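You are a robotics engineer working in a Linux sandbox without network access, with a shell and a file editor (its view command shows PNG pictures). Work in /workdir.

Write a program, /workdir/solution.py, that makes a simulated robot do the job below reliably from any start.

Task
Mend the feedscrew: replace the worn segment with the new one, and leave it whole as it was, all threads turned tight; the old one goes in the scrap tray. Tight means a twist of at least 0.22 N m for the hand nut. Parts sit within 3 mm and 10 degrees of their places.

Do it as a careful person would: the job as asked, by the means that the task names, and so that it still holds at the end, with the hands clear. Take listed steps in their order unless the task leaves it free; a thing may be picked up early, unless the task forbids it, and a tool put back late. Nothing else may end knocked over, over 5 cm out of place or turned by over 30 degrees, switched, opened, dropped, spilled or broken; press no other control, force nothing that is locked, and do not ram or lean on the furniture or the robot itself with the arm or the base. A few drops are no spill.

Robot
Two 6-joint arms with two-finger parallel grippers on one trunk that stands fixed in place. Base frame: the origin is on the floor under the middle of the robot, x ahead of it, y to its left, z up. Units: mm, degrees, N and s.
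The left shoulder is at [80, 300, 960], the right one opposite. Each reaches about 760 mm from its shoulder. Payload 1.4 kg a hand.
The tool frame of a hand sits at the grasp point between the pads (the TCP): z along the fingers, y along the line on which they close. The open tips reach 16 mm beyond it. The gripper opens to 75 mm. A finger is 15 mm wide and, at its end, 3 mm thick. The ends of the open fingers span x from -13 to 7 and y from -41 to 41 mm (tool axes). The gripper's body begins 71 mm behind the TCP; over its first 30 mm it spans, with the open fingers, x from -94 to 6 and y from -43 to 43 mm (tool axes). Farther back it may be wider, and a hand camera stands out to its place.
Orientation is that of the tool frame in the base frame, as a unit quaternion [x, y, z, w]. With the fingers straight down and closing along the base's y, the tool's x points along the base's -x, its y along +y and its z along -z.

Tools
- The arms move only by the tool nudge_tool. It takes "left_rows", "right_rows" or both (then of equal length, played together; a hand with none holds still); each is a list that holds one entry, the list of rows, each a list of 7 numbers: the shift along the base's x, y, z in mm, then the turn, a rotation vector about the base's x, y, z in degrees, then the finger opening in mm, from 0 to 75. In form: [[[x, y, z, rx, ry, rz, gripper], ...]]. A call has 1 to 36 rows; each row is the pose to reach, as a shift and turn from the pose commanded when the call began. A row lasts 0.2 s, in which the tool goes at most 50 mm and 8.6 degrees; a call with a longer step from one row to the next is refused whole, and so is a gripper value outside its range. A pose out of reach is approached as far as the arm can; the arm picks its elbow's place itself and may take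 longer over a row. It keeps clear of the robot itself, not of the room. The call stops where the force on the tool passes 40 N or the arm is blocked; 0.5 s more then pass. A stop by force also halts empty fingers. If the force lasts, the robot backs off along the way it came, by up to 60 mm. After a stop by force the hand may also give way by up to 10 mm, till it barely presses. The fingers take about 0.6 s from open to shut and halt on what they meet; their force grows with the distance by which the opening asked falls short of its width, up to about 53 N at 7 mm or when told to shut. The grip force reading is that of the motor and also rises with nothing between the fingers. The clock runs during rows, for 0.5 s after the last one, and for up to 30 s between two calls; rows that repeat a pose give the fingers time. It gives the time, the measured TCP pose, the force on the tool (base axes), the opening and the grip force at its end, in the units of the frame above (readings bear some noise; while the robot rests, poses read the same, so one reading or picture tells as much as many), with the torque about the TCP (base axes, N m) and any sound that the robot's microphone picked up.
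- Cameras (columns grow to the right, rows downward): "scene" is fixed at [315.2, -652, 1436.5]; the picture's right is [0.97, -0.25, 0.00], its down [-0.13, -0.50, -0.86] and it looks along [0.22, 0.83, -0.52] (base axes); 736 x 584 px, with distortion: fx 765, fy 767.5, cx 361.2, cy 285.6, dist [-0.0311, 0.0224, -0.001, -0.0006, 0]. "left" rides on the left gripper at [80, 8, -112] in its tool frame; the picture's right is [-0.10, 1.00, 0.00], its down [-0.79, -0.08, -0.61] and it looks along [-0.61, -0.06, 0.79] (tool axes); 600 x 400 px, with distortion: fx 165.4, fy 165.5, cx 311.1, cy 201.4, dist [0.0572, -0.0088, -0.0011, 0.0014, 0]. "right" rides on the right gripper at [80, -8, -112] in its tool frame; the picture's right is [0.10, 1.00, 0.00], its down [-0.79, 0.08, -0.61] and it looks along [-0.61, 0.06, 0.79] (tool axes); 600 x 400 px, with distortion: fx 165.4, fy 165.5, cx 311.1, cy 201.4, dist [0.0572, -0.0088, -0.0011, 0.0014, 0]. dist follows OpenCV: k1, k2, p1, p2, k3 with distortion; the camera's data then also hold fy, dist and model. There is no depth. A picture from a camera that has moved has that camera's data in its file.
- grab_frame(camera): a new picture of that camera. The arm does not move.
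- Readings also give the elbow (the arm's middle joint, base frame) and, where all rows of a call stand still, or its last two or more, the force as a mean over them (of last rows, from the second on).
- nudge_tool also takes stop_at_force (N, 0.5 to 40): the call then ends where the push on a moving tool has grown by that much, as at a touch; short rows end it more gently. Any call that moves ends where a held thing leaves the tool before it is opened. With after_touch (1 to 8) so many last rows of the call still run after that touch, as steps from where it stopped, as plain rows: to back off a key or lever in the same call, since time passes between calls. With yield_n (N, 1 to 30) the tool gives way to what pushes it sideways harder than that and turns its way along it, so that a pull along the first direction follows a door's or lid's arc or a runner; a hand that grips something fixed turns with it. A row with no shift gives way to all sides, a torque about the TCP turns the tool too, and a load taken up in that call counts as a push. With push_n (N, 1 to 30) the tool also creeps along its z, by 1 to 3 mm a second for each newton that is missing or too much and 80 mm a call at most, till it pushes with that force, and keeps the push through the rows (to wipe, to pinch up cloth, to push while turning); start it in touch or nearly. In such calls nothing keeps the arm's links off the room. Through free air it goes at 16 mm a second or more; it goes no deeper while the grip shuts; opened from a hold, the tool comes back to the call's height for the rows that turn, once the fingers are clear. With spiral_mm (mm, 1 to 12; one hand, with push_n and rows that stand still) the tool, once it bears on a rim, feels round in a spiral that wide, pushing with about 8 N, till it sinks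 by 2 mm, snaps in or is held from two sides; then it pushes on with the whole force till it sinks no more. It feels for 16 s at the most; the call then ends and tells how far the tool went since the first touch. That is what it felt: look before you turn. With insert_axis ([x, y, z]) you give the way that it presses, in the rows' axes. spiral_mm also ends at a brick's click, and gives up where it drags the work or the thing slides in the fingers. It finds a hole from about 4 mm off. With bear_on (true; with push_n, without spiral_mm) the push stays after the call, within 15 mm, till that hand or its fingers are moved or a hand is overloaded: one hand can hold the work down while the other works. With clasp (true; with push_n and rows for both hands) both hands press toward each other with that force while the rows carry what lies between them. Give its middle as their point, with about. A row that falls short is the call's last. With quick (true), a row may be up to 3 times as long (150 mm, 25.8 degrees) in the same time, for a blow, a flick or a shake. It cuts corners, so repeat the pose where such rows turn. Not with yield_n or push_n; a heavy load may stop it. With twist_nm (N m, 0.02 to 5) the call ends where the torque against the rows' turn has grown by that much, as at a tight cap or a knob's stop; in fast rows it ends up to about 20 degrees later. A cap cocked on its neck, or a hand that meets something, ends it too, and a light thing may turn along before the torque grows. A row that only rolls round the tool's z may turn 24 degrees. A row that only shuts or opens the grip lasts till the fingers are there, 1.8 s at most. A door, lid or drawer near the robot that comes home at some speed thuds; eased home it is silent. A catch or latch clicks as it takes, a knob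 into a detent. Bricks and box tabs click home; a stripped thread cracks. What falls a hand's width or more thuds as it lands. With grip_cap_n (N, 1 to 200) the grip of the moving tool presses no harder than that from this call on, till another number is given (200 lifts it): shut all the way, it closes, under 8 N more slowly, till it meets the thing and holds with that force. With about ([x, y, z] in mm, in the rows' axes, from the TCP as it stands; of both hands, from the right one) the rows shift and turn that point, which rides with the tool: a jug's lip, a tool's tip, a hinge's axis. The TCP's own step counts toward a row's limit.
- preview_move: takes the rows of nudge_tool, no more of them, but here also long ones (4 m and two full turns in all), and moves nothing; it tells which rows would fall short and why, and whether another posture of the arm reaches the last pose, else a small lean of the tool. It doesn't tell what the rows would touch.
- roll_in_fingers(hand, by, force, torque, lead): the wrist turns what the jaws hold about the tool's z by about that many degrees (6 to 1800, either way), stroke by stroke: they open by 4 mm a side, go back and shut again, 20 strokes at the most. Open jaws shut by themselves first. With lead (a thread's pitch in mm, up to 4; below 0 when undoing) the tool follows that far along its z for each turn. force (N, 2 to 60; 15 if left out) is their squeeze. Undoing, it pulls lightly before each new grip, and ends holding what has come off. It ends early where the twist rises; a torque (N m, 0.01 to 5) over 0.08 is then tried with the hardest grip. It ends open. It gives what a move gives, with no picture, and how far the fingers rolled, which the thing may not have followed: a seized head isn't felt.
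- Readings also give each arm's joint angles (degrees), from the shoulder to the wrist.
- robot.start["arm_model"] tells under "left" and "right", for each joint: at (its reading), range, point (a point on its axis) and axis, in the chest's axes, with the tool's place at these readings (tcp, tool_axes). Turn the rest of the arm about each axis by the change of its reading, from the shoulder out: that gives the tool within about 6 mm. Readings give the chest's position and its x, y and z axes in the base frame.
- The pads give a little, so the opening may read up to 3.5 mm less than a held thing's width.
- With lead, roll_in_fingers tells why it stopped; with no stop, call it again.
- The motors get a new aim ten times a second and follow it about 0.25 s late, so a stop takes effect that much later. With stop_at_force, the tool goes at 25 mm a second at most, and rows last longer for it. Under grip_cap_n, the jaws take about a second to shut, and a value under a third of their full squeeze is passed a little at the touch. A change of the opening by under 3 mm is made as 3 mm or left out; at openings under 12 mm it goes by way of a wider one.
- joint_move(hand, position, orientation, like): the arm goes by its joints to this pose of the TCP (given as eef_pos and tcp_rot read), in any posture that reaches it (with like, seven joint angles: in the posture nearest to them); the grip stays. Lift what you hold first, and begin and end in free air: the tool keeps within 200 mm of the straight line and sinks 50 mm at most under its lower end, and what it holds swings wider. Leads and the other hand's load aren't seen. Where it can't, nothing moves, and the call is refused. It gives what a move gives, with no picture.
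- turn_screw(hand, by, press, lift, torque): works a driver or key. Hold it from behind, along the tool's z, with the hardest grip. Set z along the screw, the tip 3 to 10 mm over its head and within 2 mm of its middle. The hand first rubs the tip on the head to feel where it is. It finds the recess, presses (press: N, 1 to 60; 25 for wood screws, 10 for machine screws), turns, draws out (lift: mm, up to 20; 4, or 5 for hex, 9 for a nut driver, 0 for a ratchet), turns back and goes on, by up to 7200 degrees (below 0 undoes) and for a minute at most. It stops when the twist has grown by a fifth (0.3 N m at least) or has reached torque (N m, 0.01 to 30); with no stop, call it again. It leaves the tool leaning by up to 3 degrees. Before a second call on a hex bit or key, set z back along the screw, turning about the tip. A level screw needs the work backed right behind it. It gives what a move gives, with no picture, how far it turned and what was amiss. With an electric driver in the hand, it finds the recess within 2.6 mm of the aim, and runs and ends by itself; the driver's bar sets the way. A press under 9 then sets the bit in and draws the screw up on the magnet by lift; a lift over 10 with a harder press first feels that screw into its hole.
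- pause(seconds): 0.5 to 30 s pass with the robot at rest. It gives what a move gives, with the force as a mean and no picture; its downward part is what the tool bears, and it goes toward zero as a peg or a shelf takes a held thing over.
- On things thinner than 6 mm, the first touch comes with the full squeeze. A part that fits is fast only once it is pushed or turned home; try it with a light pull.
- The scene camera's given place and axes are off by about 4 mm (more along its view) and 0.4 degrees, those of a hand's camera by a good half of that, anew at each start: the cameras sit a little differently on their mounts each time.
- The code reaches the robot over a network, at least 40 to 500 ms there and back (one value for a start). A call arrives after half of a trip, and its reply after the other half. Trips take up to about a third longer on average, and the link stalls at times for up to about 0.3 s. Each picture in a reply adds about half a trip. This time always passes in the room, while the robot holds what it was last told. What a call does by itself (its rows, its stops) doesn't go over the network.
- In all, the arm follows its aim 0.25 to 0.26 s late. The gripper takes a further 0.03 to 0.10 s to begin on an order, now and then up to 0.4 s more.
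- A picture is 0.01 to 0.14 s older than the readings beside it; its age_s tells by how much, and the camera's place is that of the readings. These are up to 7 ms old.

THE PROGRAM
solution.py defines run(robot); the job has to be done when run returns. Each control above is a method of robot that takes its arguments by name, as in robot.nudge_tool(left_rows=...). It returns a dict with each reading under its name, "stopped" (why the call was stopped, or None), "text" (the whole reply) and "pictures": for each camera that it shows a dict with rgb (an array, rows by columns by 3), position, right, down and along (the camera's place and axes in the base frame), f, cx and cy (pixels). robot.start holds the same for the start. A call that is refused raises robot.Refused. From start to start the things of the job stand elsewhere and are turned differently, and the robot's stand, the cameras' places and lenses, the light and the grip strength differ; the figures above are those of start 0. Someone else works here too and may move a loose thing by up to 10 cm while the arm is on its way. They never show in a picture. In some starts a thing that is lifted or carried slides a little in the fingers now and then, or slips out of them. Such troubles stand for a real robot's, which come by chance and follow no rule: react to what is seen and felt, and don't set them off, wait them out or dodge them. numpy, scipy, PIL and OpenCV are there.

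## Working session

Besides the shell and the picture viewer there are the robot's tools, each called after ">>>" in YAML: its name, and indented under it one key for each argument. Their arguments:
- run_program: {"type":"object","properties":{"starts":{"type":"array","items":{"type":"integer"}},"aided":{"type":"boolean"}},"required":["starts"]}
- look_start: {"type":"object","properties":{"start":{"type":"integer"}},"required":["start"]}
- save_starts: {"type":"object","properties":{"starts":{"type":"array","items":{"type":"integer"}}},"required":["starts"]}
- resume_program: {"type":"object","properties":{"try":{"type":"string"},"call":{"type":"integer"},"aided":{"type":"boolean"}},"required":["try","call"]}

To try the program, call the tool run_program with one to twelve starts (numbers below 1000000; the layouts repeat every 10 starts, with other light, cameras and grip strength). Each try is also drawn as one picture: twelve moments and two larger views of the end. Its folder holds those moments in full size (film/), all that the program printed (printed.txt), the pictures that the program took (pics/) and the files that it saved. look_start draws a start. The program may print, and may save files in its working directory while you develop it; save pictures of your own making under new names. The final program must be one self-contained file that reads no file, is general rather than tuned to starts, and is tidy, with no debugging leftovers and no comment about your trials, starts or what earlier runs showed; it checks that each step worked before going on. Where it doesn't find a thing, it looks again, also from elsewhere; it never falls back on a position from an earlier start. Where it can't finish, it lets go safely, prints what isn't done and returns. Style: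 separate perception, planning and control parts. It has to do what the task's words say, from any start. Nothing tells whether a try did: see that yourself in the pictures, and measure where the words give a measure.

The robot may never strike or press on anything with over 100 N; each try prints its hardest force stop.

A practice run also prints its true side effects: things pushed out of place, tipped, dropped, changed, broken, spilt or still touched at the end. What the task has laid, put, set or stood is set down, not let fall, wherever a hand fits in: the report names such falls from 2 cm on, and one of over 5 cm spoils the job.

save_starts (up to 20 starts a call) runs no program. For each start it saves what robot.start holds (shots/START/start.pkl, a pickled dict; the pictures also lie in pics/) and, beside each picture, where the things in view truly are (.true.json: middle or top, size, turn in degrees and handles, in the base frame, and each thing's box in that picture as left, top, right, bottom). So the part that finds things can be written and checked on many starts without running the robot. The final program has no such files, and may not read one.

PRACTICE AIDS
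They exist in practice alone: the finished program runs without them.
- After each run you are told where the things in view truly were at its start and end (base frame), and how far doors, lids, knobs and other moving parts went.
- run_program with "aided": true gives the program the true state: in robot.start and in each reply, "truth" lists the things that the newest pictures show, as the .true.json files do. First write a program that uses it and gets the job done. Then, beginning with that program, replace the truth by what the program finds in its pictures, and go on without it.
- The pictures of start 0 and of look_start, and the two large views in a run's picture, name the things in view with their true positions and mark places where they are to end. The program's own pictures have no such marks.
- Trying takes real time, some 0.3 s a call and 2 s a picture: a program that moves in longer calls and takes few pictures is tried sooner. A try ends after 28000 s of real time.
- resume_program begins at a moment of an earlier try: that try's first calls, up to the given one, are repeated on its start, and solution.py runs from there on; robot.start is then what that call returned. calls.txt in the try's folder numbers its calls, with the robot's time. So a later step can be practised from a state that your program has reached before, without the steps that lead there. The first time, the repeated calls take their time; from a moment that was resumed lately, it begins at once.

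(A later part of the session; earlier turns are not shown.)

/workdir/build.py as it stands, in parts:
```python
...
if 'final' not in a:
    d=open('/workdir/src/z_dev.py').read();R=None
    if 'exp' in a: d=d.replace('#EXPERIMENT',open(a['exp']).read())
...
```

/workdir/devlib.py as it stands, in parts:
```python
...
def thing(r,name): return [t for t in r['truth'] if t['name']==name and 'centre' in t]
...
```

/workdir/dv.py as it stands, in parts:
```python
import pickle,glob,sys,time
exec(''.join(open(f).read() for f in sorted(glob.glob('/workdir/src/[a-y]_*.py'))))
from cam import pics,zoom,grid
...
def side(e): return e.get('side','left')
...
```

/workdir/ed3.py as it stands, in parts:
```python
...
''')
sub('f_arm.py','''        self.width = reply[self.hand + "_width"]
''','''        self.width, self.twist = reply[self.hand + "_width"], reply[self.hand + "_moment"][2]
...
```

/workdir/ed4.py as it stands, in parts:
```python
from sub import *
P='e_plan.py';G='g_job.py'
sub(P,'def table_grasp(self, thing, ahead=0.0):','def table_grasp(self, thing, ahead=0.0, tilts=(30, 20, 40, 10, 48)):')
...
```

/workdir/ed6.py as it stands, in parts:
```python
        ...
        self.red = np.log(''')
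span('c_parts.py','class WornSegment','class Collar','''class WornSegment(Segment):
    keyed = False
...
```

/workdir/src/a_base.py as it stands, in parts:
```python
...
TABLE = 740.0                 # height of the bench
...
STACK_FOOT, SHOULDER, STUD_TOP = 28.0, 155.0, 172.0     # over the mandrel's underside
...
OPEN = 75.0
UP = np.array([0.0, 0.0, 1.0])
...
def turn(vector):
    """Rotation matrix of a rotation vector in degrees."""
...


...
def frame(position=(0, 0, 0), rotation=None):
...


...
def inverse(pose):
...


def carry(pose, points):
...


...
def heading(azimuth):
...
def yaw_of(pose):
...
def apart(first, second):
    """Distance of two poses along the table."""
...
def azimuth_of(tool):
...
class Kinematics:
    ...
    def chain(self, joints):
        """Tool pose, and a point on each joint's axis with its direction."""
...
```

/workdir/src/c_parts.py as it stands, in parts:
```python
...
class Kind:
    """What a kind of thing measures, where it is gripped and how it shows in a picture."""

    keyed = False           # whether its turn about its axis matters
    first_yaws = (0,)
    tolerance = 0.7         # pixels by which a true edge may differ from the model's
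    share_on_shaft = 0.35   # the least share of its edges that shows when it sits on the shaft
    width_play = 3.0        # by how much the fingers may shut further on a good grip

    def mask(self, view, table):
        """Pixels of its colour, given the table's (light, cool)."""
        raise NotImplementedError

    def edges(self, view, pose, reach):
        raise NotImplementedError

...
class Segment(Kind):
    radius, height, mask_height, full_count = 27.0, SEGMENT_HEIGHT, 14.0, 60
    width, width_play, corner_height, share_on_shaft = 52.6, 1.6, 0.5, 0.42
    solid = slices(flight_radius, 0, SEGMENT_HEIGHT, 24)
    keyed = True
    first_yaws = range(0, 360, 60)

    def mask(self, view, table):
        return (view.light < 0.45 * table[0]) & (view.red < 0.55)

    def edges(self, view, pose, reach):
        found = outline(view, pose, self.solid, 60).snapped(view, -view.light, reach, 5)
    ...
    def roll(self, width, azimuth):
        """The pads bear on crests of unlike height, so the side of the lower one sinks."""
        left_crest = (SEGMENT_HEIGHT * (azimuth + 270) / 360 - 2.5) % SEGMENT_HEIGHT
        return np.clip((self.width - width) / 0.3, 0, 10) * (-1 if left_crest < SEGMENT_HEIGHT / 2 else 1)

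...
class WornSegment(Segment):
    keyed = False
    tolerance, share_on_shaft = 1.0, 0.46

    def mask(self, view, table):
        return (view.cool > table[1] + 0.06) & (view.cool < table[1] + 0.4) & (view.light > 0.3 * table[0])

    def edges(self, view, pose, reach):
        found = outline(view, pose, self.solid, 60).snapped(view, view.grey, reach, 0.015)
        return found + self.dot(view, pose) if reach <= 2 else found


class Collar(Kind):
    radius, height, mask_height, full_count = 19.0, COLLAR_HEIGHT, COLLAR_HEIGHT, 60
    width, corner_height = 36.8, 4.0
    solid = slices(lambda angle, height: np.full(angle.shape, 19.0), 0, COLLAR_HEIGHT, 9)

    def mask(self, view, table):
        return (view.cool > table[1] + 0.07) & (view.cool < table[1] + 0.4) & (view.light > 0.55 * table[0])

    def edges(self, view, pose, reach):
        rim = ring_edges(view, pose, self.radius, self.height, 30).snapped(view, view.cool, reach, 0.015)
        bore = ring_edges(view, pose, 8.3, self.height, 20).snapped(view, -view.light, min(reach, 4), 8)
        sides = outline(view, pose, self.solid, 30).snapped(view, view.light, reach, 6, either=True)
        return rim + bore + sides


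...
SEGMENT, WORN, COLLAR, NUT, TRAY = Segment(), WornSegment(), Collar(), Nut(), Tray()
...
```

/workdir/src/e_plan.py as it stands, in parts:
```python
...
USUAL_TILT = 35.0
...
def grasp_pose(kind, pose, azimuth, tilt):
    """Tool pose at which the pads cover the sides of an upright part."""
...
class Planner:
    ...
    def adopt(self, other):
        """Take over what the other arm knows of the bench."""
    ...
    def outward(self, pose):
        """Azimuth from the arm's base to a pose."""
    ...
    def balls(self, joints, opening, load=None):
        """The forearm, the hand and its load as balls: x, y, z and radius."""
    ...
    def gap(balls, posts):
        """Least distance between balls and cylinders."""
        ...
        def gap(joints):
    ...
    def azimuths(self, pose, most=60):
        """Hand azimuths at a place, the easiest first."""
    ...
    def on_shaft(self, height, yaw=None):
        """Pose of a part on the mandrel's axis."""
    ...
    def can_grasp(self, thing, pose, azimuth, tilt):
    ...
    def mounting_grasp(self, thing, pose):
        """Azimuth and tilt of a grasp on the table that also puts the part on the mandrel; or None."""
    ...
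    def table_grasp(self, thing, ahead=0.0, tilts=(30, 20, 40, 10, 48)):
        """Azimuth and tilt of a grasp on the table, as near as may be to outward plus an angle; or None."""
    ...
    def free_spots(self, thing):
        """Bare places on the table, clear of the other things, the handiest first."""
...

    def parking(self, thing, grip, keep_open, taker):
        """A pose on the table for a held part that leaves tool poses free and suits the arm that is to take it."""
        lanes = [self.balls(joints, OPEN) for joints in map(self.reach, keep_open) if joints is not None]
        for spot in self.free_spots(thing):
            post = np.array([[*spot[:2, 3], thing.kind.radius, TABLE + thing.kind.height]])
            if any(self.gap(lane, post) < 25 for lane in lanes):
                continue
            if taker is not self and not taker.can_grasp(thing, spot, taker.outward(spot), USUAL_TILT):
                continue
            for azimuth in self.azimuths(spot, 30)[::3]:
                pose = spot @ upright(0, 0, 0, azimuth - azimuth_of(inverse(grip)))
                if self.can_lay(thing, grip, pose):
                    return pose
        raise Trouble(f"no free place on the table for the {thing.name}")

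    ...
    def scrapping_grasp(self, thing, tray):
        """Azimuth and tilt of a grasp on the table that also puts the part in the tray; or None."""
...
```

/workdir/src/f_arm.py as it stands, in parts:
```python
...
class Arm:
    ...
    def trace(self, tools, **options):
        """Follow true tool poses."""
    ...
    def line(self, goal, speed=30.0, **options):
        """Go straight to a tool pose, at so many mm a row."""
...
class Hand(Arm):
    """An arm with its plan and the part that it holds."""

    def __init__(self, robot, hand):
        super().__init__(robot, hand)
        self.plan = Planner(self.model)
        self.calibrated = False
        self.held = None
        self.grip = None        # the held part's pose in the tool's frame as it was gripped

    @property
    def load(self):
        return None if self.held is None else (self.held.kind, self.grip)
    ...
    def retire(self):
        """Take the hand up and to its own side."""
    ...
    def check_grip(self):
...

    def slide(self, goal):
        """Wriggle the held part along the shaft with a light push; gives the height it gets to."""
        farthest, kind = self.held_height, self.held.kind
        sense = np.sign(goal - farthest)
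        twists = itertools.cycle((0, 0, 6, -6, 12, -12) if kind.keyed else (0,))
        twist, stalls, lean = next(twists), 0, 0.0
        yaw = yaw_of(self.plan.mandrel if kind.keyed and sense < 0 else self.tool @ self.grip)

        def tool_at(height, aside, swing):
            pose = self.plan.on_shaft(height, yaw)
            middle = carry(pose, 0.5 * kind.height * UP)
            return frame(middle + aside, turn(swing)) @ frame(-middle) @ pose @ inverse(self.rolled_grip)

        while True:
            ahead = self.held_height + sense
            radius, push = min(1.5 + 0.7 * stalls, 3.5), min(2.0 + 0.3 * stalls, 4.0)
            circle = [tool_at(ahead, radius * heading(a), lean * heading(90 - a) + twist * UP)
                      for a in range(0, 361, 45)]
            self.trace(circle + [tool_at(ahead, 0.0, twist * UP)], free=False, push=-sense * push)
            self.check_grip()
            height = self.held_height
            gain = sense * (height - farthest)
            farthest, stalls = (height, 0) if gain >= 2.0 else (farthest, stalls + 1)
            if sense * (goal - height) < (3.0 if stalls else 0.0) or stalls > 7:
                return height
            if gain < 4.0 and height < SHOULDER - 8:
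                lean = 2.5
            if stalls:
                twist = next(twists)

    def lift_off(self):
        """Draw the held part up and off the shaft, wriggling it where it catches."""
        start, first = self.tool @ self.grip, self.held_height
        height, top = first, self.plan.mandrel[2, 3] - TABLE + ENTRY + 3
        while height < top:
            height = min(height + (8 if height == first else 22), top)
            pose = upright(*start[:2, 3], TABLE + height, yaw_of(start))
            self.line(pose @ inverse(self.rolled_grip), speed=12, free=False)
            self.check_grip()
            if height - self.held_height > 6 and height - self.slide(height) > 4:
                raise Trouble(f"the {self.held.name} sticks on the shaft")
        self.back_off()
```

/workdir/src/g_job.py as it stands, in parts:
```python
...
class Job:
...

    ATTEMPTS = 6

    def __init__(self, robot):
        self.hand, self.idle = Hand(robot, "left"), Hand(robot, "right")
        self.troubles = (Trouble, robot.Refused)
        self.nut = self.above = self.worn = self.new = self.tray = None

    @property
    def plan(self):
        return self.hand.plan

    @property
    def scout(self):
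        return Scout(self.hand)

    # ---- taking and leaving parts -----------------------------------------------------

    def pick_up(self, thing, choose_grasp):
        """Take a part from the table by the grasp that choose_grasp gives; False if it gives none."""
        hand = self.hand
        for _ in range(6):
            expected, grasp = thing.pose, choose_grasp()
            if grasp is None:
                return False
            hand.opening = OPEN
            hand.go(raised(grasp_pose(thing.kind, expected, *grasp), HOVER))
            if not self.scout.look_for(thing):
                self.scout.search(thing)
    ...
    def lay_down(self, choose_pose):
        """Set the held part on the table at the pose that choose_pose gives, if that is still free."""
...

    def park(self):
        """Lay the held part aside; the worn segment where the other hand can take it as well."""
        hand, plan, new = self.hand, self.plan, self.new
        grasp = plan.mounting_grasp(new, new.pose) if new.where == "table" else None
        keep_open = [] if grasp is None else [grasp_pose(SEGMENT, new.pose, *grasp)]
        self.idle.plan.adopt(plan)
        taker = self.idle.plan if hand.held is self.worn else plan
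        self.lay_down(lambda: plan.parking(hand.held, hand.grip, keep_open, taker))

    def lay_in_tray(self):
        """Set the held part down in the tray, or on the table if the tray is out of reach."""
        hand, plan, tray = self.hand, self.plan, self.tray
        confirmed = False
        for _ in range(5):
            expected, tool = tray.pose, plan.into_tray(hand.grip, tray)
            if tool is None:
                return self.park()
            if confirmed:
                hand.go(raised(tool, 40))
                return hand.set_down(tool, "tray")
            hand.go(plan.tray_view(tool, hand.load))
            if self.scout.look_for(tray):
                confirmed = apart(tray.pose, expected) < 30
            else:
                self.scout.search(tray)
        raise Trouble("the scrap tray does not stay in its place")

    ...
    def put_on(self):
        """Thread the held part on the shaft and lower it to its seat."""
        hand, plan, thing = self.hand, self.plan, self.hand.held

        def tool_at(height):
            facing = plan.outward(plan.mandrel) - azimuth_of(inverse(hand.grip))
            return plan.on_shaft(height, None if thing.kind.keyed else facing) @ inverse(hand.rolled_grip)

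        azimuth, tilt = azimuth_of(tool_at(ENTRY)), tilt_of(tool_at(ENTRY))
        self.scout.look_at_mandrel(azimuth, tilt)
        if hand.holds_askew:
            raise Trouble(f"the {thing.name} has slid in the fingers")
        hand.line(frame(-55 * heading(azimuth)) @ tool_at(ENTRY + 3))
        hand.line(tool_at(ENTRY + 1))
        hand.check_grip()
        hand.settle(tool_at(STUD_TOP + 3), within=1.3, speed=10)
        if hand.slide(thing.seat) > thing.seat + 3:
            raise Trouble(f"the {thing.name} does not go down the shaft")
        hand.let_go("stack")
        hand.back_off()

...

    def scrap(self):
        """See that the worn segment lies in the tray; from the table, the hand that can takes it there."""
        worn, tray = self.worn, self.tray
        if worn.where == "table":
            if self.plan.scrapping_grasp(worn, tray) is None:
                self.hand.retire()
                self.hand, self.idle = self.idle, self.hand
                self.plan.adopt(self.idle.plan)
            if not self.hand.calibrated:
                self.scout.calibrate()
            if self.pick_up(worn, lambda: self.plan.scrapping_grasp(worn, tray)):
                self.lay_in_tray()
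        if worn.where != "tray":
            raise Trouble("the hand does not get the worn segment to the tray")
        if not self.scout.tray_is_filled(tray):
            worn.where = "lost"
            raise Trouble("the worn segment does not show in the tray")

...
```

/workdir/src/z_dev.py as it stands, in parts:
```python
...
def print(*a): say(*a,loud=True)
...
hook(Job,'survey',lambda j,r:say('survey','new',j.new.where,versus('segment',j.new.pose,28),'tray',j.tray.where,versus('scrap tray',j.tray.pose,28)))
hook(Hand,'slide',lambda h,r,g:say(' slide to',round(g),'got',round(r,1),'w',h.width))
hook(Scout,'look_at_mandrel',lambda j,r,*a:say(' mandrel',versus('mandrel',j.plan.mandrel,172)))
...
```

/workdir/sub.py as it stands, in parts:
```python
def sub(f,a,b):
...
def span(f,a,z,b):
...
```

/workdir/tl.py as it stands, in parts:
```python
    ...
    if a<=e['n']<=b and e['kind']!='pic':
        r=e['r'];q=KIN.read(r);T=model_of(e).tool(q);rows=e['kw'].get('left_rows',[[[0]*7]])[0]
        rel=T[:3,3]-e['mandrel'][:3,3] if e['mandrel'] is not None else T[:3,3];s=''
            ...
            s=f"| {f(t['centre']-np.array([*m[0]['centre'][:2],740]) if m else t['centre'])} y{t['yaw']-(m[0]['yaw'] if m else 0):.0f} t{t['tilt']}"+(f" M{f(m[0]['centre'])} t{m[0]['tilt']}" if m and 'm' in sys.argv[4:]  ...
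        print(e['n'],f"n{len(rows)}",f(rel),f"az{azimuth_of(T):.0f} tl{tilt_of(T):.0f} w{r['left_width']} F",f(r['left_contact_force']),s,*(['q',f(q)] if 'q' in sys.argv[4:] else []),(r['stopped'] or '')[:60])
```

```bash
cd /workdir && cat > ed7.py <<'E'
from sub import *
C='c_parts.py';A='f_arm.py';G='g_job.py';P='e_plan.py'
sub(C,'tolerance, share_on_shaft = 1.0, 0.46','tolerance, share_on_shaft = 1.0, 0.35')
sub(C,'''    width_play = 3.0 ''','''    seating = 3.0           # how near its seat it is taken to be home when it sinks no more
    width_play = 3.0 ''')
sub(C,'''    width, width_play, corner_height, share_on_shaft = 52.6, 1.6, 0.5, 0.42
''','''    width, width_play, corner_height = 52.6, 1.6, 0.5
    share_on_shaft, seating = 0.42, 6.0
''')
sub(C,'width, corner_height = 36.8, 4.0','width, corner_height, seating = 36.8, 4.0, 4.5')
sub(C,'np.clip((self.width - width) / 0.3, 0, 10)','np.clip((self.width - width) / 0.3, 0, 12)')
span(A,'''    @property
    def rolled_grip''','''    @property
    def holds_askew''','''    @property
    def roll(self):
        """Rotation vector by which the held part has rolled between the pads, in its own frame."""
        azimuth = azimuth_of(inverse(self.grip))
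        return self.held.kind.roll(self.width, azimuth) * heading(azimuth)

    @property
    def rolled_grip(self):
        """The held part's pose in the tool's frame as it lies now."""
        middle = 0.5 * self.held.kind.height * UP
        return self.grip @ frame(middle, turn(self.roll)) @ frame(-middle)

''')
span(A,'    def slide','    def lift_off','''    def slide(self, goal):
        """Work the held part along the shaft to a height; whether it gets there.

        It wriggles with a light push and twists above the shaft's flat. Where it glides, it goes straight on.
        """
        farthest, kind = self.held_height, self.held.kind
        sense = np.sign(goal - farthest)
        yaw = yaw_of(self.plan.mandrel if kind.keyed and sense < 0 else self.tool @ self.grip)

        def tool_at(height, aside=0.0, swing=(0, 0, 0)):
            pose = self.plan.on_shaft(height, yaw)
            middle = carry(pose, 0.5 * kind.height * UP)
            return frame(middle + aside, turn(swing)) @ frame(-middle) @ pose @ inverse(self.rolled_grip)

        gain, stalls = 0.0, 0
        while stalls < len(self.TWISTS):
            height = self.held_height
            way_left, on_flat = sense * (goal - height), height < SHOULDER - 8
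            sunk_finger = kind.radius * np.radians(np.linalg.norm(self.roll))
            if way_left < (kind.seating + sunk_finger if stalls else 0.0):
                return True
            if on_flat and gain >= 4.0 and way_left > 18:
                self.line(tool_at(height + sense * min(20, way_left - 9)), speed=10, free=False)
            else:
                radius, push = min(1.5 + 0.7 * stalls, 3.5), min(2.0 + 0.3 * stalls, 4.0)
                twist = UP * (self.TWISTS[stalls] if kind.keyed and not on_flat else 0)
                lean = 2.5 if on_flat and gain < 4.0 else 0.0
                circle = [tool_at(height + sense, radius * heading(a), lean * heading(90 - a) + twist)
                          for a in range(0, 361, 45)]
                self.trace(circle + [tool_at(height + sense, swing=twist)], free=False, push=-sense * push)
            self.check_grip()
            gain = sense * (self.held_height - farthest)
            farthest, stalls = (self.held_height, 0) if gain >= 2.0 else (farthest, stalls + 1)
        return False

''')
sub(A,'''    """An arm with its plan and the part that it holds."""
''','''    """An arm with its plan and the part that it holds."""

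    TWISTS = (0, 0, 6, -6, 0, 12, -12, 0)       # tried one after the other where a part stalls
''')
sub(A,'and height - self.slide(height) > 4:','and not self.slide(height):')
sub(G,'if hand.slide(thing.seat) > thing.seat + 3:','if not hand.slide(thing.seat):')
span(P,'    def parking','            for azimuth in self.azimuths(spot, 30)','''    def parking(self, thing, grip, keep_open, preferred):
        """A pose on the table for a held part that leaves tool poses free; at a preferred spot if need be."""
        lanes = [self.balls(joints, OPEN) for joints in map(self.reach, keep_open) if joints is not None]
        spots = self.free_spots(thing)
        for spot in itertools.chain(filter(preferred, spots), spots):
            post = np.array([[*spot[:2, 3], thing.kind.radius, TABLE + thing.kind.height]])
            if any(self.gap(lane, post) < 25 for lane in lanes):
                continue
''')
sub(P,'at a preferred spot if need be','at a preferred spot if it can')
span(G,'    def park(self)','    def lay_in_tray','''    def park(self):
        """Lay the held part aside. What both hands reach is kept for the worn segment."""
        hand, plan, other, new = self.hand, self.plan, self.idle.plan, self.new
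        grasp = plan.mounting_grasp(new, new.pose) if new.where == "table" else None
        keep_open = [] if grasp is None else [grasp_pose(SEGMENT, new.pose, *grasp)]
        other.adopt(plan)

        def preferred(spot):
            return other.can_grasp(self.worn, spot, other.outward(spot), USUAL_TILT) == (hand.held is self.worn)

        self.lay_down(lambda: plan.parking(hand.held, hand.grip, keep_open, preferred))

''')
span(G,'    def scrap(self)','            if not self.hand.calibrated','''    def hand_over(self, thing):
        """Leave a part on the table to the other hand, moving it first if that cannot take it."""
        self.idle.plan.adopt(self.plan)
        if self.idle.plan.scrapping_grasp(thing, self.tray) is None:
            if self.pick_up(thing, lambda: self.plan.table_grasp(thing)):
                self.park()
        self.hand.retire()
        self.hand, self.idle = self.idle, self.hand

    def scrap(self):
        """See that the worn segment lies in the tray; from the table, the hand that can takes it there."""
        worn, tray = self.worn, self.tray
        if worn.where == "table":
            if self.plan.scrapping_grasp(worn, tray) is None:
                self.hand_over(worn)
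''')
sub('z_dev.py',"'got',round(r,1),'w',h.width)","r,'got',round(h.held_height,1),'w',h.width)")
E
python ed7.py && python build.py && python undefined.py && sed -i "s/q=KIN.read(r);/q=KINS[side(e)].read(r);/; s/e\['kw'\].get('left_rows'/e['kw'].get(side(e)+'_rows'/; s/r\['left_width'\]/r[side(e)+'_width']/; s/r\['left_contact_force'\]/r[side(e)+'_contact_force']/" tl.py && python tl.py 029_start38 588 600 | cut -c1-100
```

```text
undefined set()
unused {'__getattr__', '_', 'run', '__len__', '__add__'}
unknown attrs set()
588 n5 -40 -164 46 az22 tl35 w74.9 F 1 -1 2  
589 n5 -42 -167 23 az22 tl34 w74.9 F -0 1 1  
590 n9 -40 -165 24 az22 tl35 w74.9 F 1 -0 -0  
591 n2 -41 -165 23 az22 tl35 w51.9 F 0 -0 0  
592 n6 -44 -167 85 az22 tl34 w51.9 F -0 0 -2 | -37 -165 77 y-32 t3 
593 n7 55 -235 132 az15 tl34 w51.9 F -4 -0 -0 | 63 -232 126 y-39 t3 
595 n5 94 -220 65 az16 tl34 w51.9 F 1 -0 -1 | 102 -219 58 y-39 t3 
596 n5 93 -224 32 az15 tl34 w51.9 F -1 -1 2 | 101 -220 26 y-39 t3 
597 n5 93 -220 26 az15 tl34 w51.9 F -1 -2 3 | 99 -218 14 y52 t0 
598 n2 95 -220 26 az15 tl35 w64.7 F -0 0 2 | 99 -218 14 y52 t0 
599 n6 95 -218 88 az15 tl35 w64.7 F 0 0 -3  
600 n6 73 -228 199 az15 tl20 w64.7 F 1 0 0  
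```

>>> run_program:
  starts: [40,41,42,43,44,45,46,47,48,49]
  aided: true

```text
start 40: the program ran to its end; ended at 1077 s after 443 calls; force stops 0; side effects: none; picture: runs/030_start40/film.png
truly, at the start (base frame, mm): mandrel middle [530.0, 226.0, 826.0], turned -134.0 degrees; segment middle [530.0, 226.0, 782.0], turned -134.0 degrees; segment middle [516.0, 381.0, 754.0], turned -58.0 degrees; segment middle [530.0, 226.0, 839.0], turned -134.0 degrees; segment middle [530.0, 226.0, 867.0], turned -134.0 degrees; end collar middle [530.0, 226.0, 889.0], turned -134.0 degrees; hand nut middle [530.0, 226.0, 909.0], turned -134.0 degrees; worn segment middle [530.0, 226.0, 810.0], turned -134.0 degrees; scrap tray top [606.0, -64.0, 744.0], turned -53.0 degrees; lab beaker middle [550.0, -460.0, 917.0], turned -90.0 degrees; green plug middle [707.0, 435.0, 747.0], turned -180.0 degrees; yellow plug middle [749.0, 427.0, 747.0], turned 0.0 degrees; scrap tray middle [606.0, -64.0, 754.0], turned -53.0 degrees; top left counter drawer middle [622.0, -520.0, 744.0], slid to 0.0 (shut 0.0, open 445.0); lab bottle middle [720.0, -350.0, 938.0], turned -90.0 degrees
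truly, at the end (base frame, mm): mandrel middle [530.0, 226.0, 826.0], turned -134.0 degrees; segment middle [530.0, 226.0, 782.0], turned -134.0 degrees; segment middle [530.0, 226.0, 810.0], turned -138.0 degrees; segment middle [530.0, 226.0, 839.0], turned -136.0 degrees; segment middle [530.0, 226.0, 867.0], turned -137.0 degrees; end collar middle [530.0, 226.0, 889.0], turned -135.0 degrees; hand nut middle [530.0, 226.0, 909.0], turned 69.0 degrees; worn segment middle [606.0, -67.0, 758.0], turned -158.0 degrees; scrap tray top [606.0, -65.0, 744.0], turned -53.0 degrees; lab beaker middle [550.0, -460.0, 917.0], turned -90.0 degrees; lab bottle middle [720.0, -350.0, 938.0], turned -90.0 degrees
truly, parts that move: top left counter drawer slides from 0 (shut) to 445 (open) mm: 0 at the start, 0 to 0 on the way, 0 at the end
202@468   ! stopped in row 6 (left hand): the held thing left the tool; the commanded pose i []
202@468 Trouble: the new segment slipped out of the fingers.
434@1064  pull up True (3.5, 0.5) 157.3
443@1077 DONE

start 41: the program ran to its end; ended at 988 s after 410 calls; force stops 0; side effects: none; picture: runs/030_start41/film.png
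truly, at the start (base frame, mm): mandrel middle [517.0, 212.0, 826.0], turned -93.0 degrees; segment middle [517.0, 212.0, 782.0], turned -93.0 degrees; segment middle [536.0, 382.0, 754.0], turned -64.0 degrees; segment middle [517.0, 212.0, 839.0], turned -93.0 degrees; segment middle [517.0, 212.0, 867.0], turned -93.0 degrees; end collar middle [517.0, 212.0, 889.0], turned -93.0 degrees; hand nut middle [517.0, 212.0, 909.0], turned -93.0 degrees; worn segment middle [517.0, 212.0, 810.0], turned -93.0 degrees; scrap tray top [621.0, 6.0, 744.0], turned -83.0 degrees; lab beaker middle [550.0, -460.0, 917.0], turned -90.0 degrees; green plug middle [707.0, 435.0, 747.0], turned -180.0 degrees; scrap tray middle [621.0, 6.0, 754.0], turned -83.0 degrees; top left counter drawer middle [622.0, -520.0, 744.0], slid to 0.0 (shut 0.0, open 445.0); yellow plug middle [749.0, 427.0, 747.0], turned 0.0 degrees; lab bottle middle [720.0, -350.0, 938.0], turned -90.0 degrees
truly, at the end (base frame, mm): mandrel middle [517.0, 213.0, 826.0], turned -93.0 degrees; segment middle [517.0, 213.0, 782.0], turned -94.0 degrees; segment middle [517.0, 213.0, 810.0], turned -95.0 degrees; segment middle [518.0, 213.0, 839.0], turned -93.0 degrees; segment middle [518.0, 213.0, 867.0], turned -93.0 degrees; end collar middle [517.0, 213.0, 889.0], turned -93.0 degrees; hand nut middle [517.0, 213.0, 909.0], turned 113.0 degrees; worn segment middle [624.0, 2.0, 758.0], turned -129.0 degrees; scrap tray top [621.0, 6.0, 744.0], turned -83.0 degrees; lab beaker middle [550.0, -460.0, 917.0], turned -90.0 degrees; lab bottle middle [720.0, -350.0, 938.0], turned -90.0 degrees
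truly, parts that move: top left counter drawer slides from 0 (shut) to 445 (open) mm: 0 at the start, 0 to 0 on the way, 0 at the end
401@976  pull up True (3.0, 0.47) 157.3
410@988 DONE

start 42: the program ran to its end; ended at 1050 s after 444 calls; force stops 0; side effects: none; picture: runs/030_start42/film.png
truly, at the start (base frame, mm): mandrel middle [426.0, 221.0, 826.0], turned -58.0 degrees; segment middle [426.0, 221.0, 782.0], turned -58.0 degrees; segment middle [331.0, 330.0, 754.0], turned 175.0 degrees; segment middle [426.0, 221.0, 839.0], turned -58.0 degrees; segment middle [426.0, 221.0, 867.0], turned -58.0 degrees; end collar middle [426.0, 221.0, 889.0], turned -58.0 degrees; hand nut middle [426.0, 221.0, 909.0], turned -58.0 degrees; worn segment middle [426.0, 221.0, 810.0], turned -58.0 degrees; scrap tray top [508.0, -3.0, 744.0], turned -62.0 degrees; lab beaker middle [450.0, -460.0, 917.0], turned -90.0 degrees; cap middle [620.0, -350.0, 999.0], turned -90.0 degrees; top left counter drawer middle [522.0, -520.0, 744.0], slid to 0.0 (shut 0.0, open 445.0); lab bottle middle [620.0, -350.0, 938.0], turned -90.0 degrees; green plug middle [607.0, 435.0, 747.0], turned -180.0 degrees
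truly, at the end (base frame, mm): mandrel middle [426.0, 221.0, 826.0], turned -58.0 degrees; segment middle [426.0, 221.0, 782.0], turned -58.0 degrees; segment middle [426.0, 221.0, 810.0], turned 123.0 degrees; segment middle [426.0, 221.0, 839.0], turned -60.0 degrees; segment middle [426.0, 221.0, 867.0], turned -58.0 degrees; end collar middle [426.0, 221.0, 889.0], turned -60.0 degrees; hand nut middle [426.0, 221.0, 909.0], turned 143.0 degrees; worn segment middle [510.0, -7.0, 758.0], turned -60.0 degrees; scrap tray top [508.0, -3.0, 744.0], turned -62.0 degrees; lab beaker middle [450.0, -460.0, 917.0], turned -90.0 degrees; cap middle [620.0, -350.0, 999.0], turned -90.0 degrees; top left counter drawer middle [522.0, -520.0, 744.0], slid to 0.0 (shut 0.0, open 445.0); lab bottle middle [620.0, -350.0, 938.0], turned -90.0 degrees; green plug middle [607.0, 435.0, 747.0], turned -180.0 degrees
truly, parts that move: top left counter drawer slides from 0 (shut) to 445 (open) mm: 0 at the start, 0 to 0 on the way, 0 at the end
281@606   ! stopped in row 6 (left hand): the held thing left the tool; the commanded pose i ['heard: thud']
281@606 Trouble: the end collar slipped out of the fingers.
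435@1036  pull up True (3.2, 0.56) 157.3
442@1046  look scrap tray False [502.4  -8.2] err [-5.6 -5.2  2. ] yaw -91 tilt 0
444@1050 DONE

start 43: the program ran to its end; ended at 982 s after 418 calls; force stops 0; side effects: none; picture: runs/030_start43/film.png
truly, at the start (base frame, mm): mandrel middle [482.0, 56.0, 826.0], turned -77.0 degrees; segment middle [482.0, 56.0, 782.0], turned -77.0 degrees; segment middle [330.0, 147.0, 754.0], turned -33.0 degrees; segment middle [482.0, 56.0, 839.0], turned -77.0 degrees; segment middle [482.0, 56.0, 867.0], turned -77.0 degrees; end collar middle [482.0, 56.0, 889.0], turned -77.0 degrees; hand nut middle [482.0, 56.0, 909.0], turned -77.0 degrees; worn segment middle [482.0, 56.0, 810.0], turned -77.0 degrees; scrap tray top [538.0, -131.0, 744.0], turned -61.0 degrees; scrap tray middle [538.0, -131.0, 754.0], turned -61.0 degrees; green plug middle [607.0, 385.0, 747.0], turned -180.0 degrees; yellow plug middle [649.0, 377.0, 747.0], turned 0.0 degrees; lab beaker middle [450.0, -510.0, 917.0], turned -90.0 degrees; lab bottle middle [620.0, -400.0, 938.0], turned -90.0 degrees; cap middle [620.0, -400.0, 999.0], turned -90.0 degrees; top left counter drawer middle [522.0, -570.0, 744.0], slid to 0.0 (shut 0.0, open 445.0)
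truly, at the end (base frame, mm): mandrel middle [482.0, 56.0, 826.0], turned -77.0 degrees; segment middle [482.0, 56.0, 782.0], turned -77.0 degrees; segment middle [482.0, 55.0, 810.0], turned -78.0 degrees; segment middle [482.0, 55.0, 839.0], turned -78.0 degrees; segment middle [482.0, 55.0, 867.0], turned -78.0 degrees; end collar middle [482.0, 55.0, 889.0], turned -75.0 degrees; hand nut middle [482.0, 56.0, 909.0], turned 120.0 degrees; worn segment middle [538.0, -134.0, 758.0], turned -64.0 degrees; scrap tray top [538.0, -132.0, 744.0], turned -60.0 degrees; lab beaker middle [450.0, -510.0, 917.0], turned -90.0 degrees; cap middle [620.0, -400.0, 999.0], turned -90.0 degrees; lab bottle middle [620.0, -400.0, 938.0], turned -90.0 degrees; scrap tray middle [538.0, -132.0, 754.0], turned -60.0 degrees; green plug middle [607.0, 385.0, 747.0], turned -180.0 degrees; yellow plug middle [649.0, 377.0, 747.0], turned 0.0 degrees; top left counter drawer middle [522.0, -570.0, 744.0], slid to 0.0 (shut 0.0, open 445.0)
truly, parts that move: top left counter drawer slides from 0 (shut) to 445 (open) mm: 0 at the start, 0 to 0 on the way, 0 at the end
409@966  pull up True (3.0, 0.52) 157.3
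418@982 DONE

start 44: the program ran to its end; ended at 1054 s after 428 calls; force stops 0; side effects: none; picture: runs/030_start44/film.png
truly, at the start (base frame, mm): mandrel middle [517.0, 151.0, 826.0], turned -110.0 degrees; segment middle [517.0, 151.0, 782.0], turned -110.0 degrees; segment middle [347.0, 271.0, 754.0], turned -40.0 degrees; segment middle [517.0, 151.0, 839.0], turned -110.0 degrees; segment middle [517.0, 151.0, 867.0], turned -110.0 degrees; end collar middle [517.0, 151.0, 889.0], turned -110.0 degrees; hand nut middle [517.0, 151.0, 909.0], turned -110.0 degrees; worn segment middle [517.0, 151.0, 810.0], turned -110.0 degrees; scrap tray top [567.0, -25.0, 744.0], turned -86.0 degrees; green plug middle [607.0, 385.0, 747.0], turned -180.0 degrees; lab bottle middle [620.0, -400.0, 938.0], turned -90.0 degrees; lab beaker middle [450.0, -510.0, 917.0], turned -90.0 degrees; yellow plug middle [649.0, 377.0, 747.0], turned 0.0 degrees; scrap tray middle [567.0, -25.0, 754.0], turned -86.0 degrees; cap middle [620.0, -400.0, 999.0], turned -90.0 degrees; top left counter drawer middle [522.0, -570.0, 744.0], slid to 0.0 (shut 0.0, open 445.0)
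truly, at the end (base frame, mm): mandrel middle [517.0, 151.0, 826.0], turned -110.0 degrees; segment middle [517.0, 151.0, 782.0], turned -110.0 degrees; segment middle [517.0, 151.0, 810.0], turned -109.0 degrees; segment middle [517.0, 151.0, 839.0], turned -112.0 degrees; segment middle [517.0, 151.0, 867.0], turned -110.0 degrees; end collar middle [517.0, 151.0, 889.0], turned -109.0 degrees; hand nut middle [517.0, 151.0, 909.0], turned 91.0 degrees; worn segment middle [567.0, -32.0, 758.0], turned -139.0 degrees; scrap tray top [566.0, -26.0, 744.0], turned -86.0 degrees; lab beaker middle [450.0, -510.0, 917.0], turned -90.0 degrees; cap middle [620.0, -400.0, 999.0], turned -90.0 degrees; lab bottle middle [620.0, -400.0, 938.0], turned -90.0 degrees; green plug middle [607.0, 385.0, 747.0], turned -180.0 degrees; yellow plug middle [649.0, 377.0, 747.0], turned 0.0 degrees; top left counter drawer middle [522.0, -570.0, 744.0], slid to 0.0 (shut 0.0, open 445.0)
truly, parts that move: top left counter drawer slides from 0 (shut) to 445 (open) mm: 0 at the start, 0 to 0 on the way, 0 at the end
258@592 Trouble: the segment 4 has slid in the fingers.
419@1038  pull up True (2.8, 0.43) 157.3
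426@1048  look scrap tray False [565.5 -28.1] err [-0.5 -2.1  1.8] yaw -90 tilt 0
428@1054 DONE

start 45: the program ran to its end; ended at 1346 s after 498 calls; force stops 0; side effects: none; picture: runs/030_start45/film.png
truly, at the start (base frame, mm): mandrel middle [493.0, 38.0, 826.0], turned -124.0 degrees; segment middle [493.0, 38.0, 782.0], turned -124.0 degrees; segment middle [376.0, 230.0, 754.0], turned -62.0 degrees; segment middle [493.0, 38.0, 839.0], turned -124.0 degrees; segment middle [493.0, 38.0, 867.0], turned -124.0 degrees; end collar middle [493.0, 38.0, 889.0], turned -124.0 degrees; hand nut middle [493.0, 38.0, 909.0], turned -124.0 degrees; worn segment middle [493.0, 38.0, 810.0], turned -124.0 degrees; scrap tray top [556.0, -192.0, 744.0], turned -59.0 degrees; green plug middle [657.0, 335.0, 747.0], turned -180.0 degrees; scrap tray middle [556.0, -192.0, 754.0], turned -59.0 degrees; lab beaker middle [500.0, -560.0, 917.0], turned -90.0 degrees; yellow plug middle [699.0, 327.0, 747.0], turned 0.0 degrees; lab bottle middle [670.0, -450.0, 938.0], turned -90.0 degrees; leak tester middle [469.0, 708.0, 768.0], turned -90.0 degrees; top left counter drawer middle [572.0, -620.0, 744.0], slid to 0.0 (shut 0.0, open 445.0)
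truly, at the end (base frame, mm): mandrel middle [493.0, 38.0, 826.0], turned -124.0 degrees; segment middle [493.0, 38.0, 782.0], turned -124.0 degrees; segment middle [493.0, 38.0, 810.0], turned -124.0 degrees; segment middle [493.0, 38.0, 839.0], turned -124.0 degrees; segment middle [493.0, 39.0, 867.0], turned -127.0 degrees; end collar middle [493.0, 38.0, 889.0], turned -124.0 degrees; hand nut middle [493.0, 38.0, 909.0], turned 73.0 degrees; worn segment middle [561.0, -195.0, 758.0], turned -174.0 degrees; scrap tray top [556.0, -192.0, 744.0], turned -59.0 degrees; lab beaker middle [500.0, -560.0, 917.0], turned -90.0 degrees; scrap tray middle [556.0, -192.0, 754.0], turned -59.0 degrees
truly, parts that move: top left counter drawer slides from 0 (shut) to 445 (open) mm: 0 at the start, 0 to 0 on the way, 0 at the end
273@709 Trouble: the segment 4 does not go down the shaft.
293@750 Trouble: the segment 4 has slid in the fingers.
455@1259  pull up True (3.0, 0.52) 157.3
479@1305 calib right [3.3 0.8 0.9 1.8 1.8 2.3 0.9 1.9 2.2] err [-2.6  1.8  0. ] yaw 0 tilt 0 [ 0.  -0.5  0.3  0.1 -0.4 -3.6]
496@1340  look scrap tray False [ 554.5 -192.6] err [-1.5 -0.6 -2.6] yaw -90 tilt 0
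498@1346 DONE

start 46: the program ran to its end; ended at 1004 s after 411 calls; force stops 0; side effects: none; picture: runs/030_start46/film.png
truly, at the start (base frame, mm): mandrel middle [498.0, 225.0, 826.0], turned -102.0 degrees; segment middle [498.0, 225.0, 782.0], turned -102.0 degrees; segment middle [523.0, 367.0, 754.0], turned -76.0 degrees; segment middle [498.0, 225.0, 839.0], turned -102.0 degrees; segment middle [498.0, 225.0, 867.0], turned -102.0 degrees; end collar middle [498.0, 225.0, 889.0], turned -102.0 degrees; hand nut middle [498.0, 225.0, 909.0], turned -102.0 degrees; worn segment middle [498.0, 225.0, 810.0], turned -102.0 degrees; scrap tray top [508.0, 44.0, 744.0], turned -89.0 degrees; lab beaker middle [450.0, -460.0, 917.0], turned -90.0 degrees; cap middle [620.0, -350.0, 999.0], turned -90.0 degrees; lab bottle middle [620.0, -350.0, 938.0], turned -90.0 degrees; top left counter drawer middle [522.0, -520.0, 744.0], slid to 0.0 (shut 0.0, open 445.0); scrap tray middle [508.0, 44.0, 754.0], turned -89.0 degrees; green plug middle [607.0, 435.0, 747.0], turned -180.0 degrees
truly, at the end (base frame, mm): mandrel middle [498.0, 225.0, 826.0], turned -102.0 degrees; segment middle [498.0, 225.0, 782.0], turned -102.0 degrees; segment middle [498.0, 226.0, 810.0], turned -103.0 degrees; segment middle [498.0, 226.0, 839.0], turned -103.0 degrees; segment middle [498.0, 225.0, 867.0], turned -104.0 degrees; end collar middle [497.0, 225.0, 889.0], turned -102.0 degrees; hand nut middle [498.0, 225.0, 909.0], turned 99.0 degrees; worn segment middle [512.0, 39.0, 758.0], turned -138.0 degrees; scrap tray top [508.0, 44.0, 744.0], turned -89.0 degrees; lab beaker middle [450.0, -460.0, 917.0], turned -90.0 degrees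; cap middle [620.0, -350.0, 999.0], turned -90.0 degrees; lab bottle middle [620.0, -350.0, 938.0], turned -90.0 degrees; top left counter drawer middle [522.0, -520.0, 744.0], slid to 0.0 (shut 0.0, open 445.0); scrap tray middle [508.0, 44.0, 754.0], turned -89.0 degrees; green plug middle [607.0, 435.0, 747.0], turned -180.0 degrees
truly, parts that move: top left counter drawer slides from 0 (shut) to 445 (open) mm: 0 at the start, 0 to 0 on the way, 0 at the end
402@988  pull up True (3.2, 0.49) 157.3
409@1000  look scrap tray False [506.5  42. ] err [-1.5 -2.   1.5] yaw -91 tilt 0
411@1004 DONE

start 47: the program ran to its end; ended at 1078 s after 443 calls; force stops 0; side effects: none; picture: runs/030_start47/film.png
truly, at the start (base frame, mm): mandrel middle [514.0, 114.0, 826.0], turned -38.0 degrees; segment middle [514.0, 114.0, 782.0], turned -38.0 degrees; segment middle [340.0, 171.0, 754.0], turned -28.0 degrees; segment middle [514.0, 114.0, 839.0], turned -38.0 degrees; segment middle [514.0, 114.0, 867.0], turned -38.0 degrees; end collar middle [514.0, 114.0, 889.0], turned -38.0 degrees; hand nut middle [514.0, 114.0, 909.0], turned -38.0 degrees; worn segment middle [514.0, 114.0, 810.0], turned -38.0 degrees; scrap tray top [527.0, -98.0, 744.0], turned -125.0 degrees; lab beaker middle [450.0, -460.0, 917.0], turned -90.0 degrees; cap middle [620.0, -350.0, 999.0], turned -90.0 degrees; top left counter drawer middle [522.0, -520.0, 744.0], slid to 0.0 (shut 0.0, open 445.0); lab bottle middle [620.0, -350.0, 938.0], turned -90.0 degrees; green plug middle [607.0, 435.0, 747.0], turned -180.0 degrees
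truly, at the end (base frame, mm): mandrel middle [514.0, 114.0, 826.0], turned -38.0 degrees; segment middle [514.0, 114.0, 782.0], turned -38.0 degrees; segment middle [515.0, 114.0, 810.0], turned -40.0 degrees; segment middle [515.0, 114.0, 839.0], turned -41.0 degrees; segment middle [514.0, 114.0, 867.0], turned -39.0 degrees; end collar middle [515.0, 113.0, 889.0], turned -38.0 degrees; hand nut middle [514.0, 114.0, 909.0], turned -79.0 degrees; worn segment middle [526.0, -99.0, 758.0], turned -51.0 degrees; scrap tray top [527.0, -98.0, 744.0], turned -125.0 degrees; lab beaker middle [450.0, -460.0, 917.0], turned -90.0 degrees; cap middle [620.0, -350.0, 999.0], turned -90.0 degrees; top left counter drawer middle [522.0, -520.0, 744.0], slid to 0.0 (shut 0.0, open 445.0); lab bottle middle [620.0, -350.0, 938.0], turned -90.0 degrees; green plug middle [607.0, 435.0, 747.0], turned -180.0 degrees
truly, parts that move: top left counter drawer slides from 0 (shut) to 445 (open) mm: 0 at the start, 0 to 0 on the way, 0 at the end
434@1061  pull up True (2.9, 0.44) 157.3
443@1077 DONE

start 48: the program ran to its end; ended at 1122 s after 503 calls; force stops 0; side effects: none; picture: runs/030_start48/film.png
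truly, at the start (base frame, mm): mandrel middle [495.0, 71.0, 826.0], turned -120.0 degrees; segment middle [495.0, 71.0, 782.0], turned -120.0 degrees; segment middle [435.0, 284.0, 754.0], turned -43.0 degrees; segment middle [495.0, 71.0, 839.0], turned -120.0 degrees; segment middle [495.0, 71.0, 867.0], turned -120.0 degrees; end collar middle [495.0, 71.0, 889.0], turned -120.0 degrees; hand nut middle [495.0, 71.0, 909.0], turned -120.0 degrees; worn segment middle [495.0, 71.0, 810.0], turned -120.0 degrees; scrap tray top [590.0, -153.0, 744.0], turned -67.0 degrees; green plug middle [657.0, 335.0, 747.0], turned -180.0 degrees; lab beaker middle [500.0, -560.0, 917.0], turned -90.0 degrees; yellow plug middle [699.0, 327.0, 747.0], turned 0.0 degrees; scrap tray middle [590.0, -153.0, 754.0], turned -67.0 degrees; lab bottle middle [670.0, -450.0, 938.0], turned -90.0 degrees; cap middle [670.0, -450.0, 999.0], turned -90.0 degrees; top left counter drawer middle [572.0, -620.0, 744.0], slid to 0.0 (shut 0.0, open 445.0)
truly, at the end (base frame, mm): mandrel middle [495.0, 71.0, 826.0], turned -120.0 degrees; segment middle [495.0, 72.0, 782.0], turned -120.0 degrees; segment middle [495.0, 71.0, 810.0], turned -118.0 degrees; segment middle [496.0, 72.0, 839.0], turned -121.0 degrees; segment middle [496.0, 72.0, 867.0], turned -119.0 degrees; end collar middle [495.0, 71.0, 889.0], turned -121.0 degrees; hand nut middle [495.0, 71.0, 909.0], turned -176.0 degrees; worn segment middle [591.0, -156.0, 758.0], turned -175.0 degrees; scrap tray top [590.0, -153.0, 744.0], turned -67.0 degrees; lab beaker middle [500.0, -560.0, 917.0], turned -90.0 degrees; cap middle [670.0, -450.0, 999.0], turned -90.0 degrees; lab bottle middle [670.0, -450.0, 938.0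], turned -90.0 degrees; scrap tray middle [590.0, -153.0, 754.0], turned -67.0 degrees; green plug middle [657.0, 335.0, 747.0], turned -180.0 degrees
truly, parts that move: top left counter drawer slides from 0 (shut) to 445 (open) mm: 0 at the start, 0 to 0 on the way, 0 at the end
213@476   ! stopped in row 5 (left hand): the held thing left the tool; the commanded pose i []
213@476 Trouble: the new segment slipped out of the fingers.
260@564 Trouble: the segment 3 has slid in the fingers.
460@1056  pull up True (3.4, 0.5) 157.3
484@1091 calib right [3.3 1.  2.5 1.2 1.6 2.2 1.1 1.5 1.5] err [1.  1.1 0. ] yaw -0 tilt 0 [ 0.  -0.7  0.  -0.1  1.6 -0.4]
501@1118  look scrap tray False [ 590.7 -155.5] err [ 0.7 -2.5 -2.2] yaw -90 tilt 0
503@1122 DONE

start 49: the program ran to its end; ended at 969 s after 424 calls; force stops 0; side effects: none; picture: runs/030_start49/film.png
truly, at the start (base frame, mm): mandrel middle [486.0, 59.0, 826.0], turned -53.0 degrees; segment middle [486.0, 59.0, 782.0], turned -53.0 degrees; segment middle [384.0, 207.0, 754.0], turned -74.0 degrees; segment middle [486.0, 59.0, 839.0], turned -53.0 degrees; segment middle [486.0, 59.0, 867.0], turned -53.0 degrees; end collar middle [486.0, 59.0, 889.0], turned -53.0 degrees; hand nut middle [486.0, 59.0, 909.0], turned -53.0 degrees; worn segment middle [486.0, 59.0, 810.0], turned -53.0 degrees; scrap tray top [464.0, -129.0, 744.0], turned -127.0 degrees; scrap tray middle [464.0, -129.0, 754.0], turned -127.0 degrees; green plug middle [607.0, 335.0, 747.0], turned -180.0 degrees; yellow plug middle [649.0, 327.0, 747.0], turned 0.0 degrees; lab bottle middle [620.0, -450.0, 938.0], turned -90.0 degrees; cap middle [620.0, -450.0, 999.0], turned -90.0 degrees; lab beaker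 middle [450.0, -560.0, 917.0], turned -90.0 degrees; leak tester middle [419.0, 708.0, 768.0], turned -90.0 degrees
truly, at the end (base frame, mm): mandrel middle [486.0, 60.0, 826.0], turned -53.0 degrees; segment middle [486.0, 59.0, 782.0], turned -53.0 degrees; segment middle [486.0, 59.0, 810.0], turned -54.0 degrees; segment middle [486.0, 59.0, 839.0], turned -55.0 degrees; segment middle [486.0, 60.0, 867.0], turned -54.0 degrees; end collar middle [485.0, 60.0, 889.0], turned -22.0 degrees; hand nut middle [486.0, 60.0, 909.0], turned 140.0 degrees; worn segment middle [465.0, -131.0, 758.0], turned -61.0 degrees; scrap tray top [464.0, -129.0, 744.0], turned -127.0 degrees; lab beaker middle [450.0, -560.0, 917.0], turned -90.0 degrees; cap middle [620.0, -450.0, 999.0], turned -90.0 degrees; lab bottle middle [620.0, -450.0, 938.0], turned -90.0 degrees; scrap tray middle [464.0, -129.0, 754.0], turned -127.0 degrees; green plug middle [607.0, 335.0, 747.0], turned -180.0 degrees; yellow plug middle [649.0, 327.0, 747.0], turned 0.0 degrees
415@954  pull up True (3.1, 0.47) 157.3
422@963  look scrap tray False [ 463.5 -130.5] err [-0.5 -1.5  3. ] yaw -90 tilt 0
424@969 DONE
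```

```bash
cd /workdir && cp -r src src_v3
cat > t16.py <<'E'
from dv import *
# jumps of things that are not held, and slips
for r in sorted(glob.glob(f'runs/{sys.argv[1]}*')):
    L=pickle.load(open(r+'/log.pkl','rb'));last={};o=[]
    for e in L:
        if not e.get('truth') or 'things' not in e: continue
        cur={}
        for t in e['truth']:
            if 'centre' in t and t['name'] in('mandrel','scrap tray') : cur[t['name']]=np.array(t['centre'])
        for n,c in cur.items():
            if n in last and np.linalg.norm(c-last[n])>4: o.append(f"{e['n']}:{n} {c-last[n]}")
            last[n]=c
    for l in open(r+'/trace.txt'):
        if ' look ' in l and 'True' in l:
            pass
    prev={}
    for e in L:
        for n,p,w in e.get('things',[]):
            if n in prev and w=='table' and prev[n][1]=='table' and apart(p,prev[n][0])>16: o.append(f"{e['n']}:{n} seen {(p-prev[n][0])[:2,3]}")
            prev[n]=(p,w)
    print(r[-2:],*o)
E
python t16.py 030; python t16.py 028; python tl.py 030_start42 279 283 | cut -c1-100; sed -n '/== 10/,/== 11/p' runs/030_start42/trace.txt | cut -c1-110 | head -9; python tl.py 030_start45 256 275 | cut -c1-80
```

```text
40
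41
42
43
44
45 248:segment 4 seen [89.  -1.1]
46
47
48
49
30 211:new segment seen [-40.1  55.8]
31
33
34
35 189:mandrel [-5.  0.  0.]
36
37
38
39
279 n2 132 80 19 az-0 tl35 w35.9 F 0 0 0  
280 n6 130 80 79 az-0 tl34 w35.9 F -0 -0 -2 | 132 83 67 y13 t1 
281 n18 132 80 214 az-0 tl34 w0.0 F -0 -0 -0 | 0 0 127 y0 t0 stopped in row 6 (left hand): the held 
282 n2 132 80 214 az-0 tl34 w75.0 F -0 0 0  
283 n14 -84 19 197 az-13 tl35 w75.0 F -4 0 -1  
273@590 == 10 put on the end collar
275@595  look end collar True [560.4 299.9] err [-1.6 -2.1 -0.6] yaw 135 tilt 0
279@602  shut end collar True w 35.9 az -0 u 7.1
281@606   ! stopped in row 6 (left hand): the held thing left the tool; the commanded pose i ['heard: thud']
281@606 Trouble: the end collar slipped out of the fingers.
284@611  mandrel err [-1.1 -1.  -0.4] yaw -1 tilt 0
286@613  mandrel err [-2.2 -1.  -0.5] yaw -1 tilt 0
288@616  mandrel err [-1.6 -1.2 -0.2] yaw -1 tilt 0
288@616  on shaft end collar None
256 n5 -53 23 199 az-22 tl35 w52.2 F -3 3 -3 | -49 20 195 y1 t0 
257 n5 -3 1 199 az-22 tl35 w52.2 F -4 3 -2 | 1 -2 195 y1 t1 
258 n4 -4 2 193 az-22 tl35 w52.2 F -1 -0 2 | 1 -1 189 y1 t1 
259 n9 -3 2 190 az-22 tl35 w52.2 F 0 1 -1 | 1 0 185 y1 t1 
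260 n9 -4 1 190 az-23 tl34 w52.2 F -0 1 -2 | 1 -1 185 y1 t1 
261 n9 -4 2 190 az-22 tl34 w52.2 F 1 -1 -1 | 1 -1 186 y1 t1 
262 n11 -9 3 175 az-22 tl33 w52.2 F 5 -3 -2 | -3 2 170 y1 t2 
263 n11 -7 3 167 az-22 tl34 w45.5 F 2 -2 -0 | 0 2 171 y4 t22 
264 n12 -6 5 157 az-22 tl34 w45.5 F 6 -2 -0 | 1 3 160 y4 t11 
265 n5 -6 4 153 az-23 tl35 w45.5 F -1 0 8 | 1 2 158 y3 t10 
266 n11 -6 5 154 az-23 tl35 w45.5 F 4 -2 3 | 1 2 158 y4 t11 
267 n11 -6 5 153 az-23 tl35 w45.5 F 3 -1 3 | 1 2 158 y3 t10 
268 n11 -6 5 153 az-23 tl35 w45.5 F 0 1 0 | 1 2 158 y3 t11 
269 n11 -6 5 153 az-23 tl35 w45.5 F 4 -2 3 | 1 2 158 y4 t11 
270 n11 -6 5 153 az-23 tl35 w45.5 F 4 -2 3 | 1 2 157 y3 t11 
271 n11 -6 5 153 az-23 tl35 w45.5 F 1 -0 3 | 1 2 157 y3 t11 
272 n11 -6 5 153 az-23 tl35 w45.5 F 4 -3 5 | 1 2 157 y3 t11 
273 n11 -6 5 153 az-23 tl35 w45.5 F 5 -3 4 | 1 2 157 y3 t11 
274 n4 -4 8 154 az-22 tl36 w45.5 F 4 -4 -3 | 1 2 157 y3 t11 
275 n11 -5 5 155 az-22 tl35 w45.5 F 4 -2 1 | 1 2 158 y4 t11 
```

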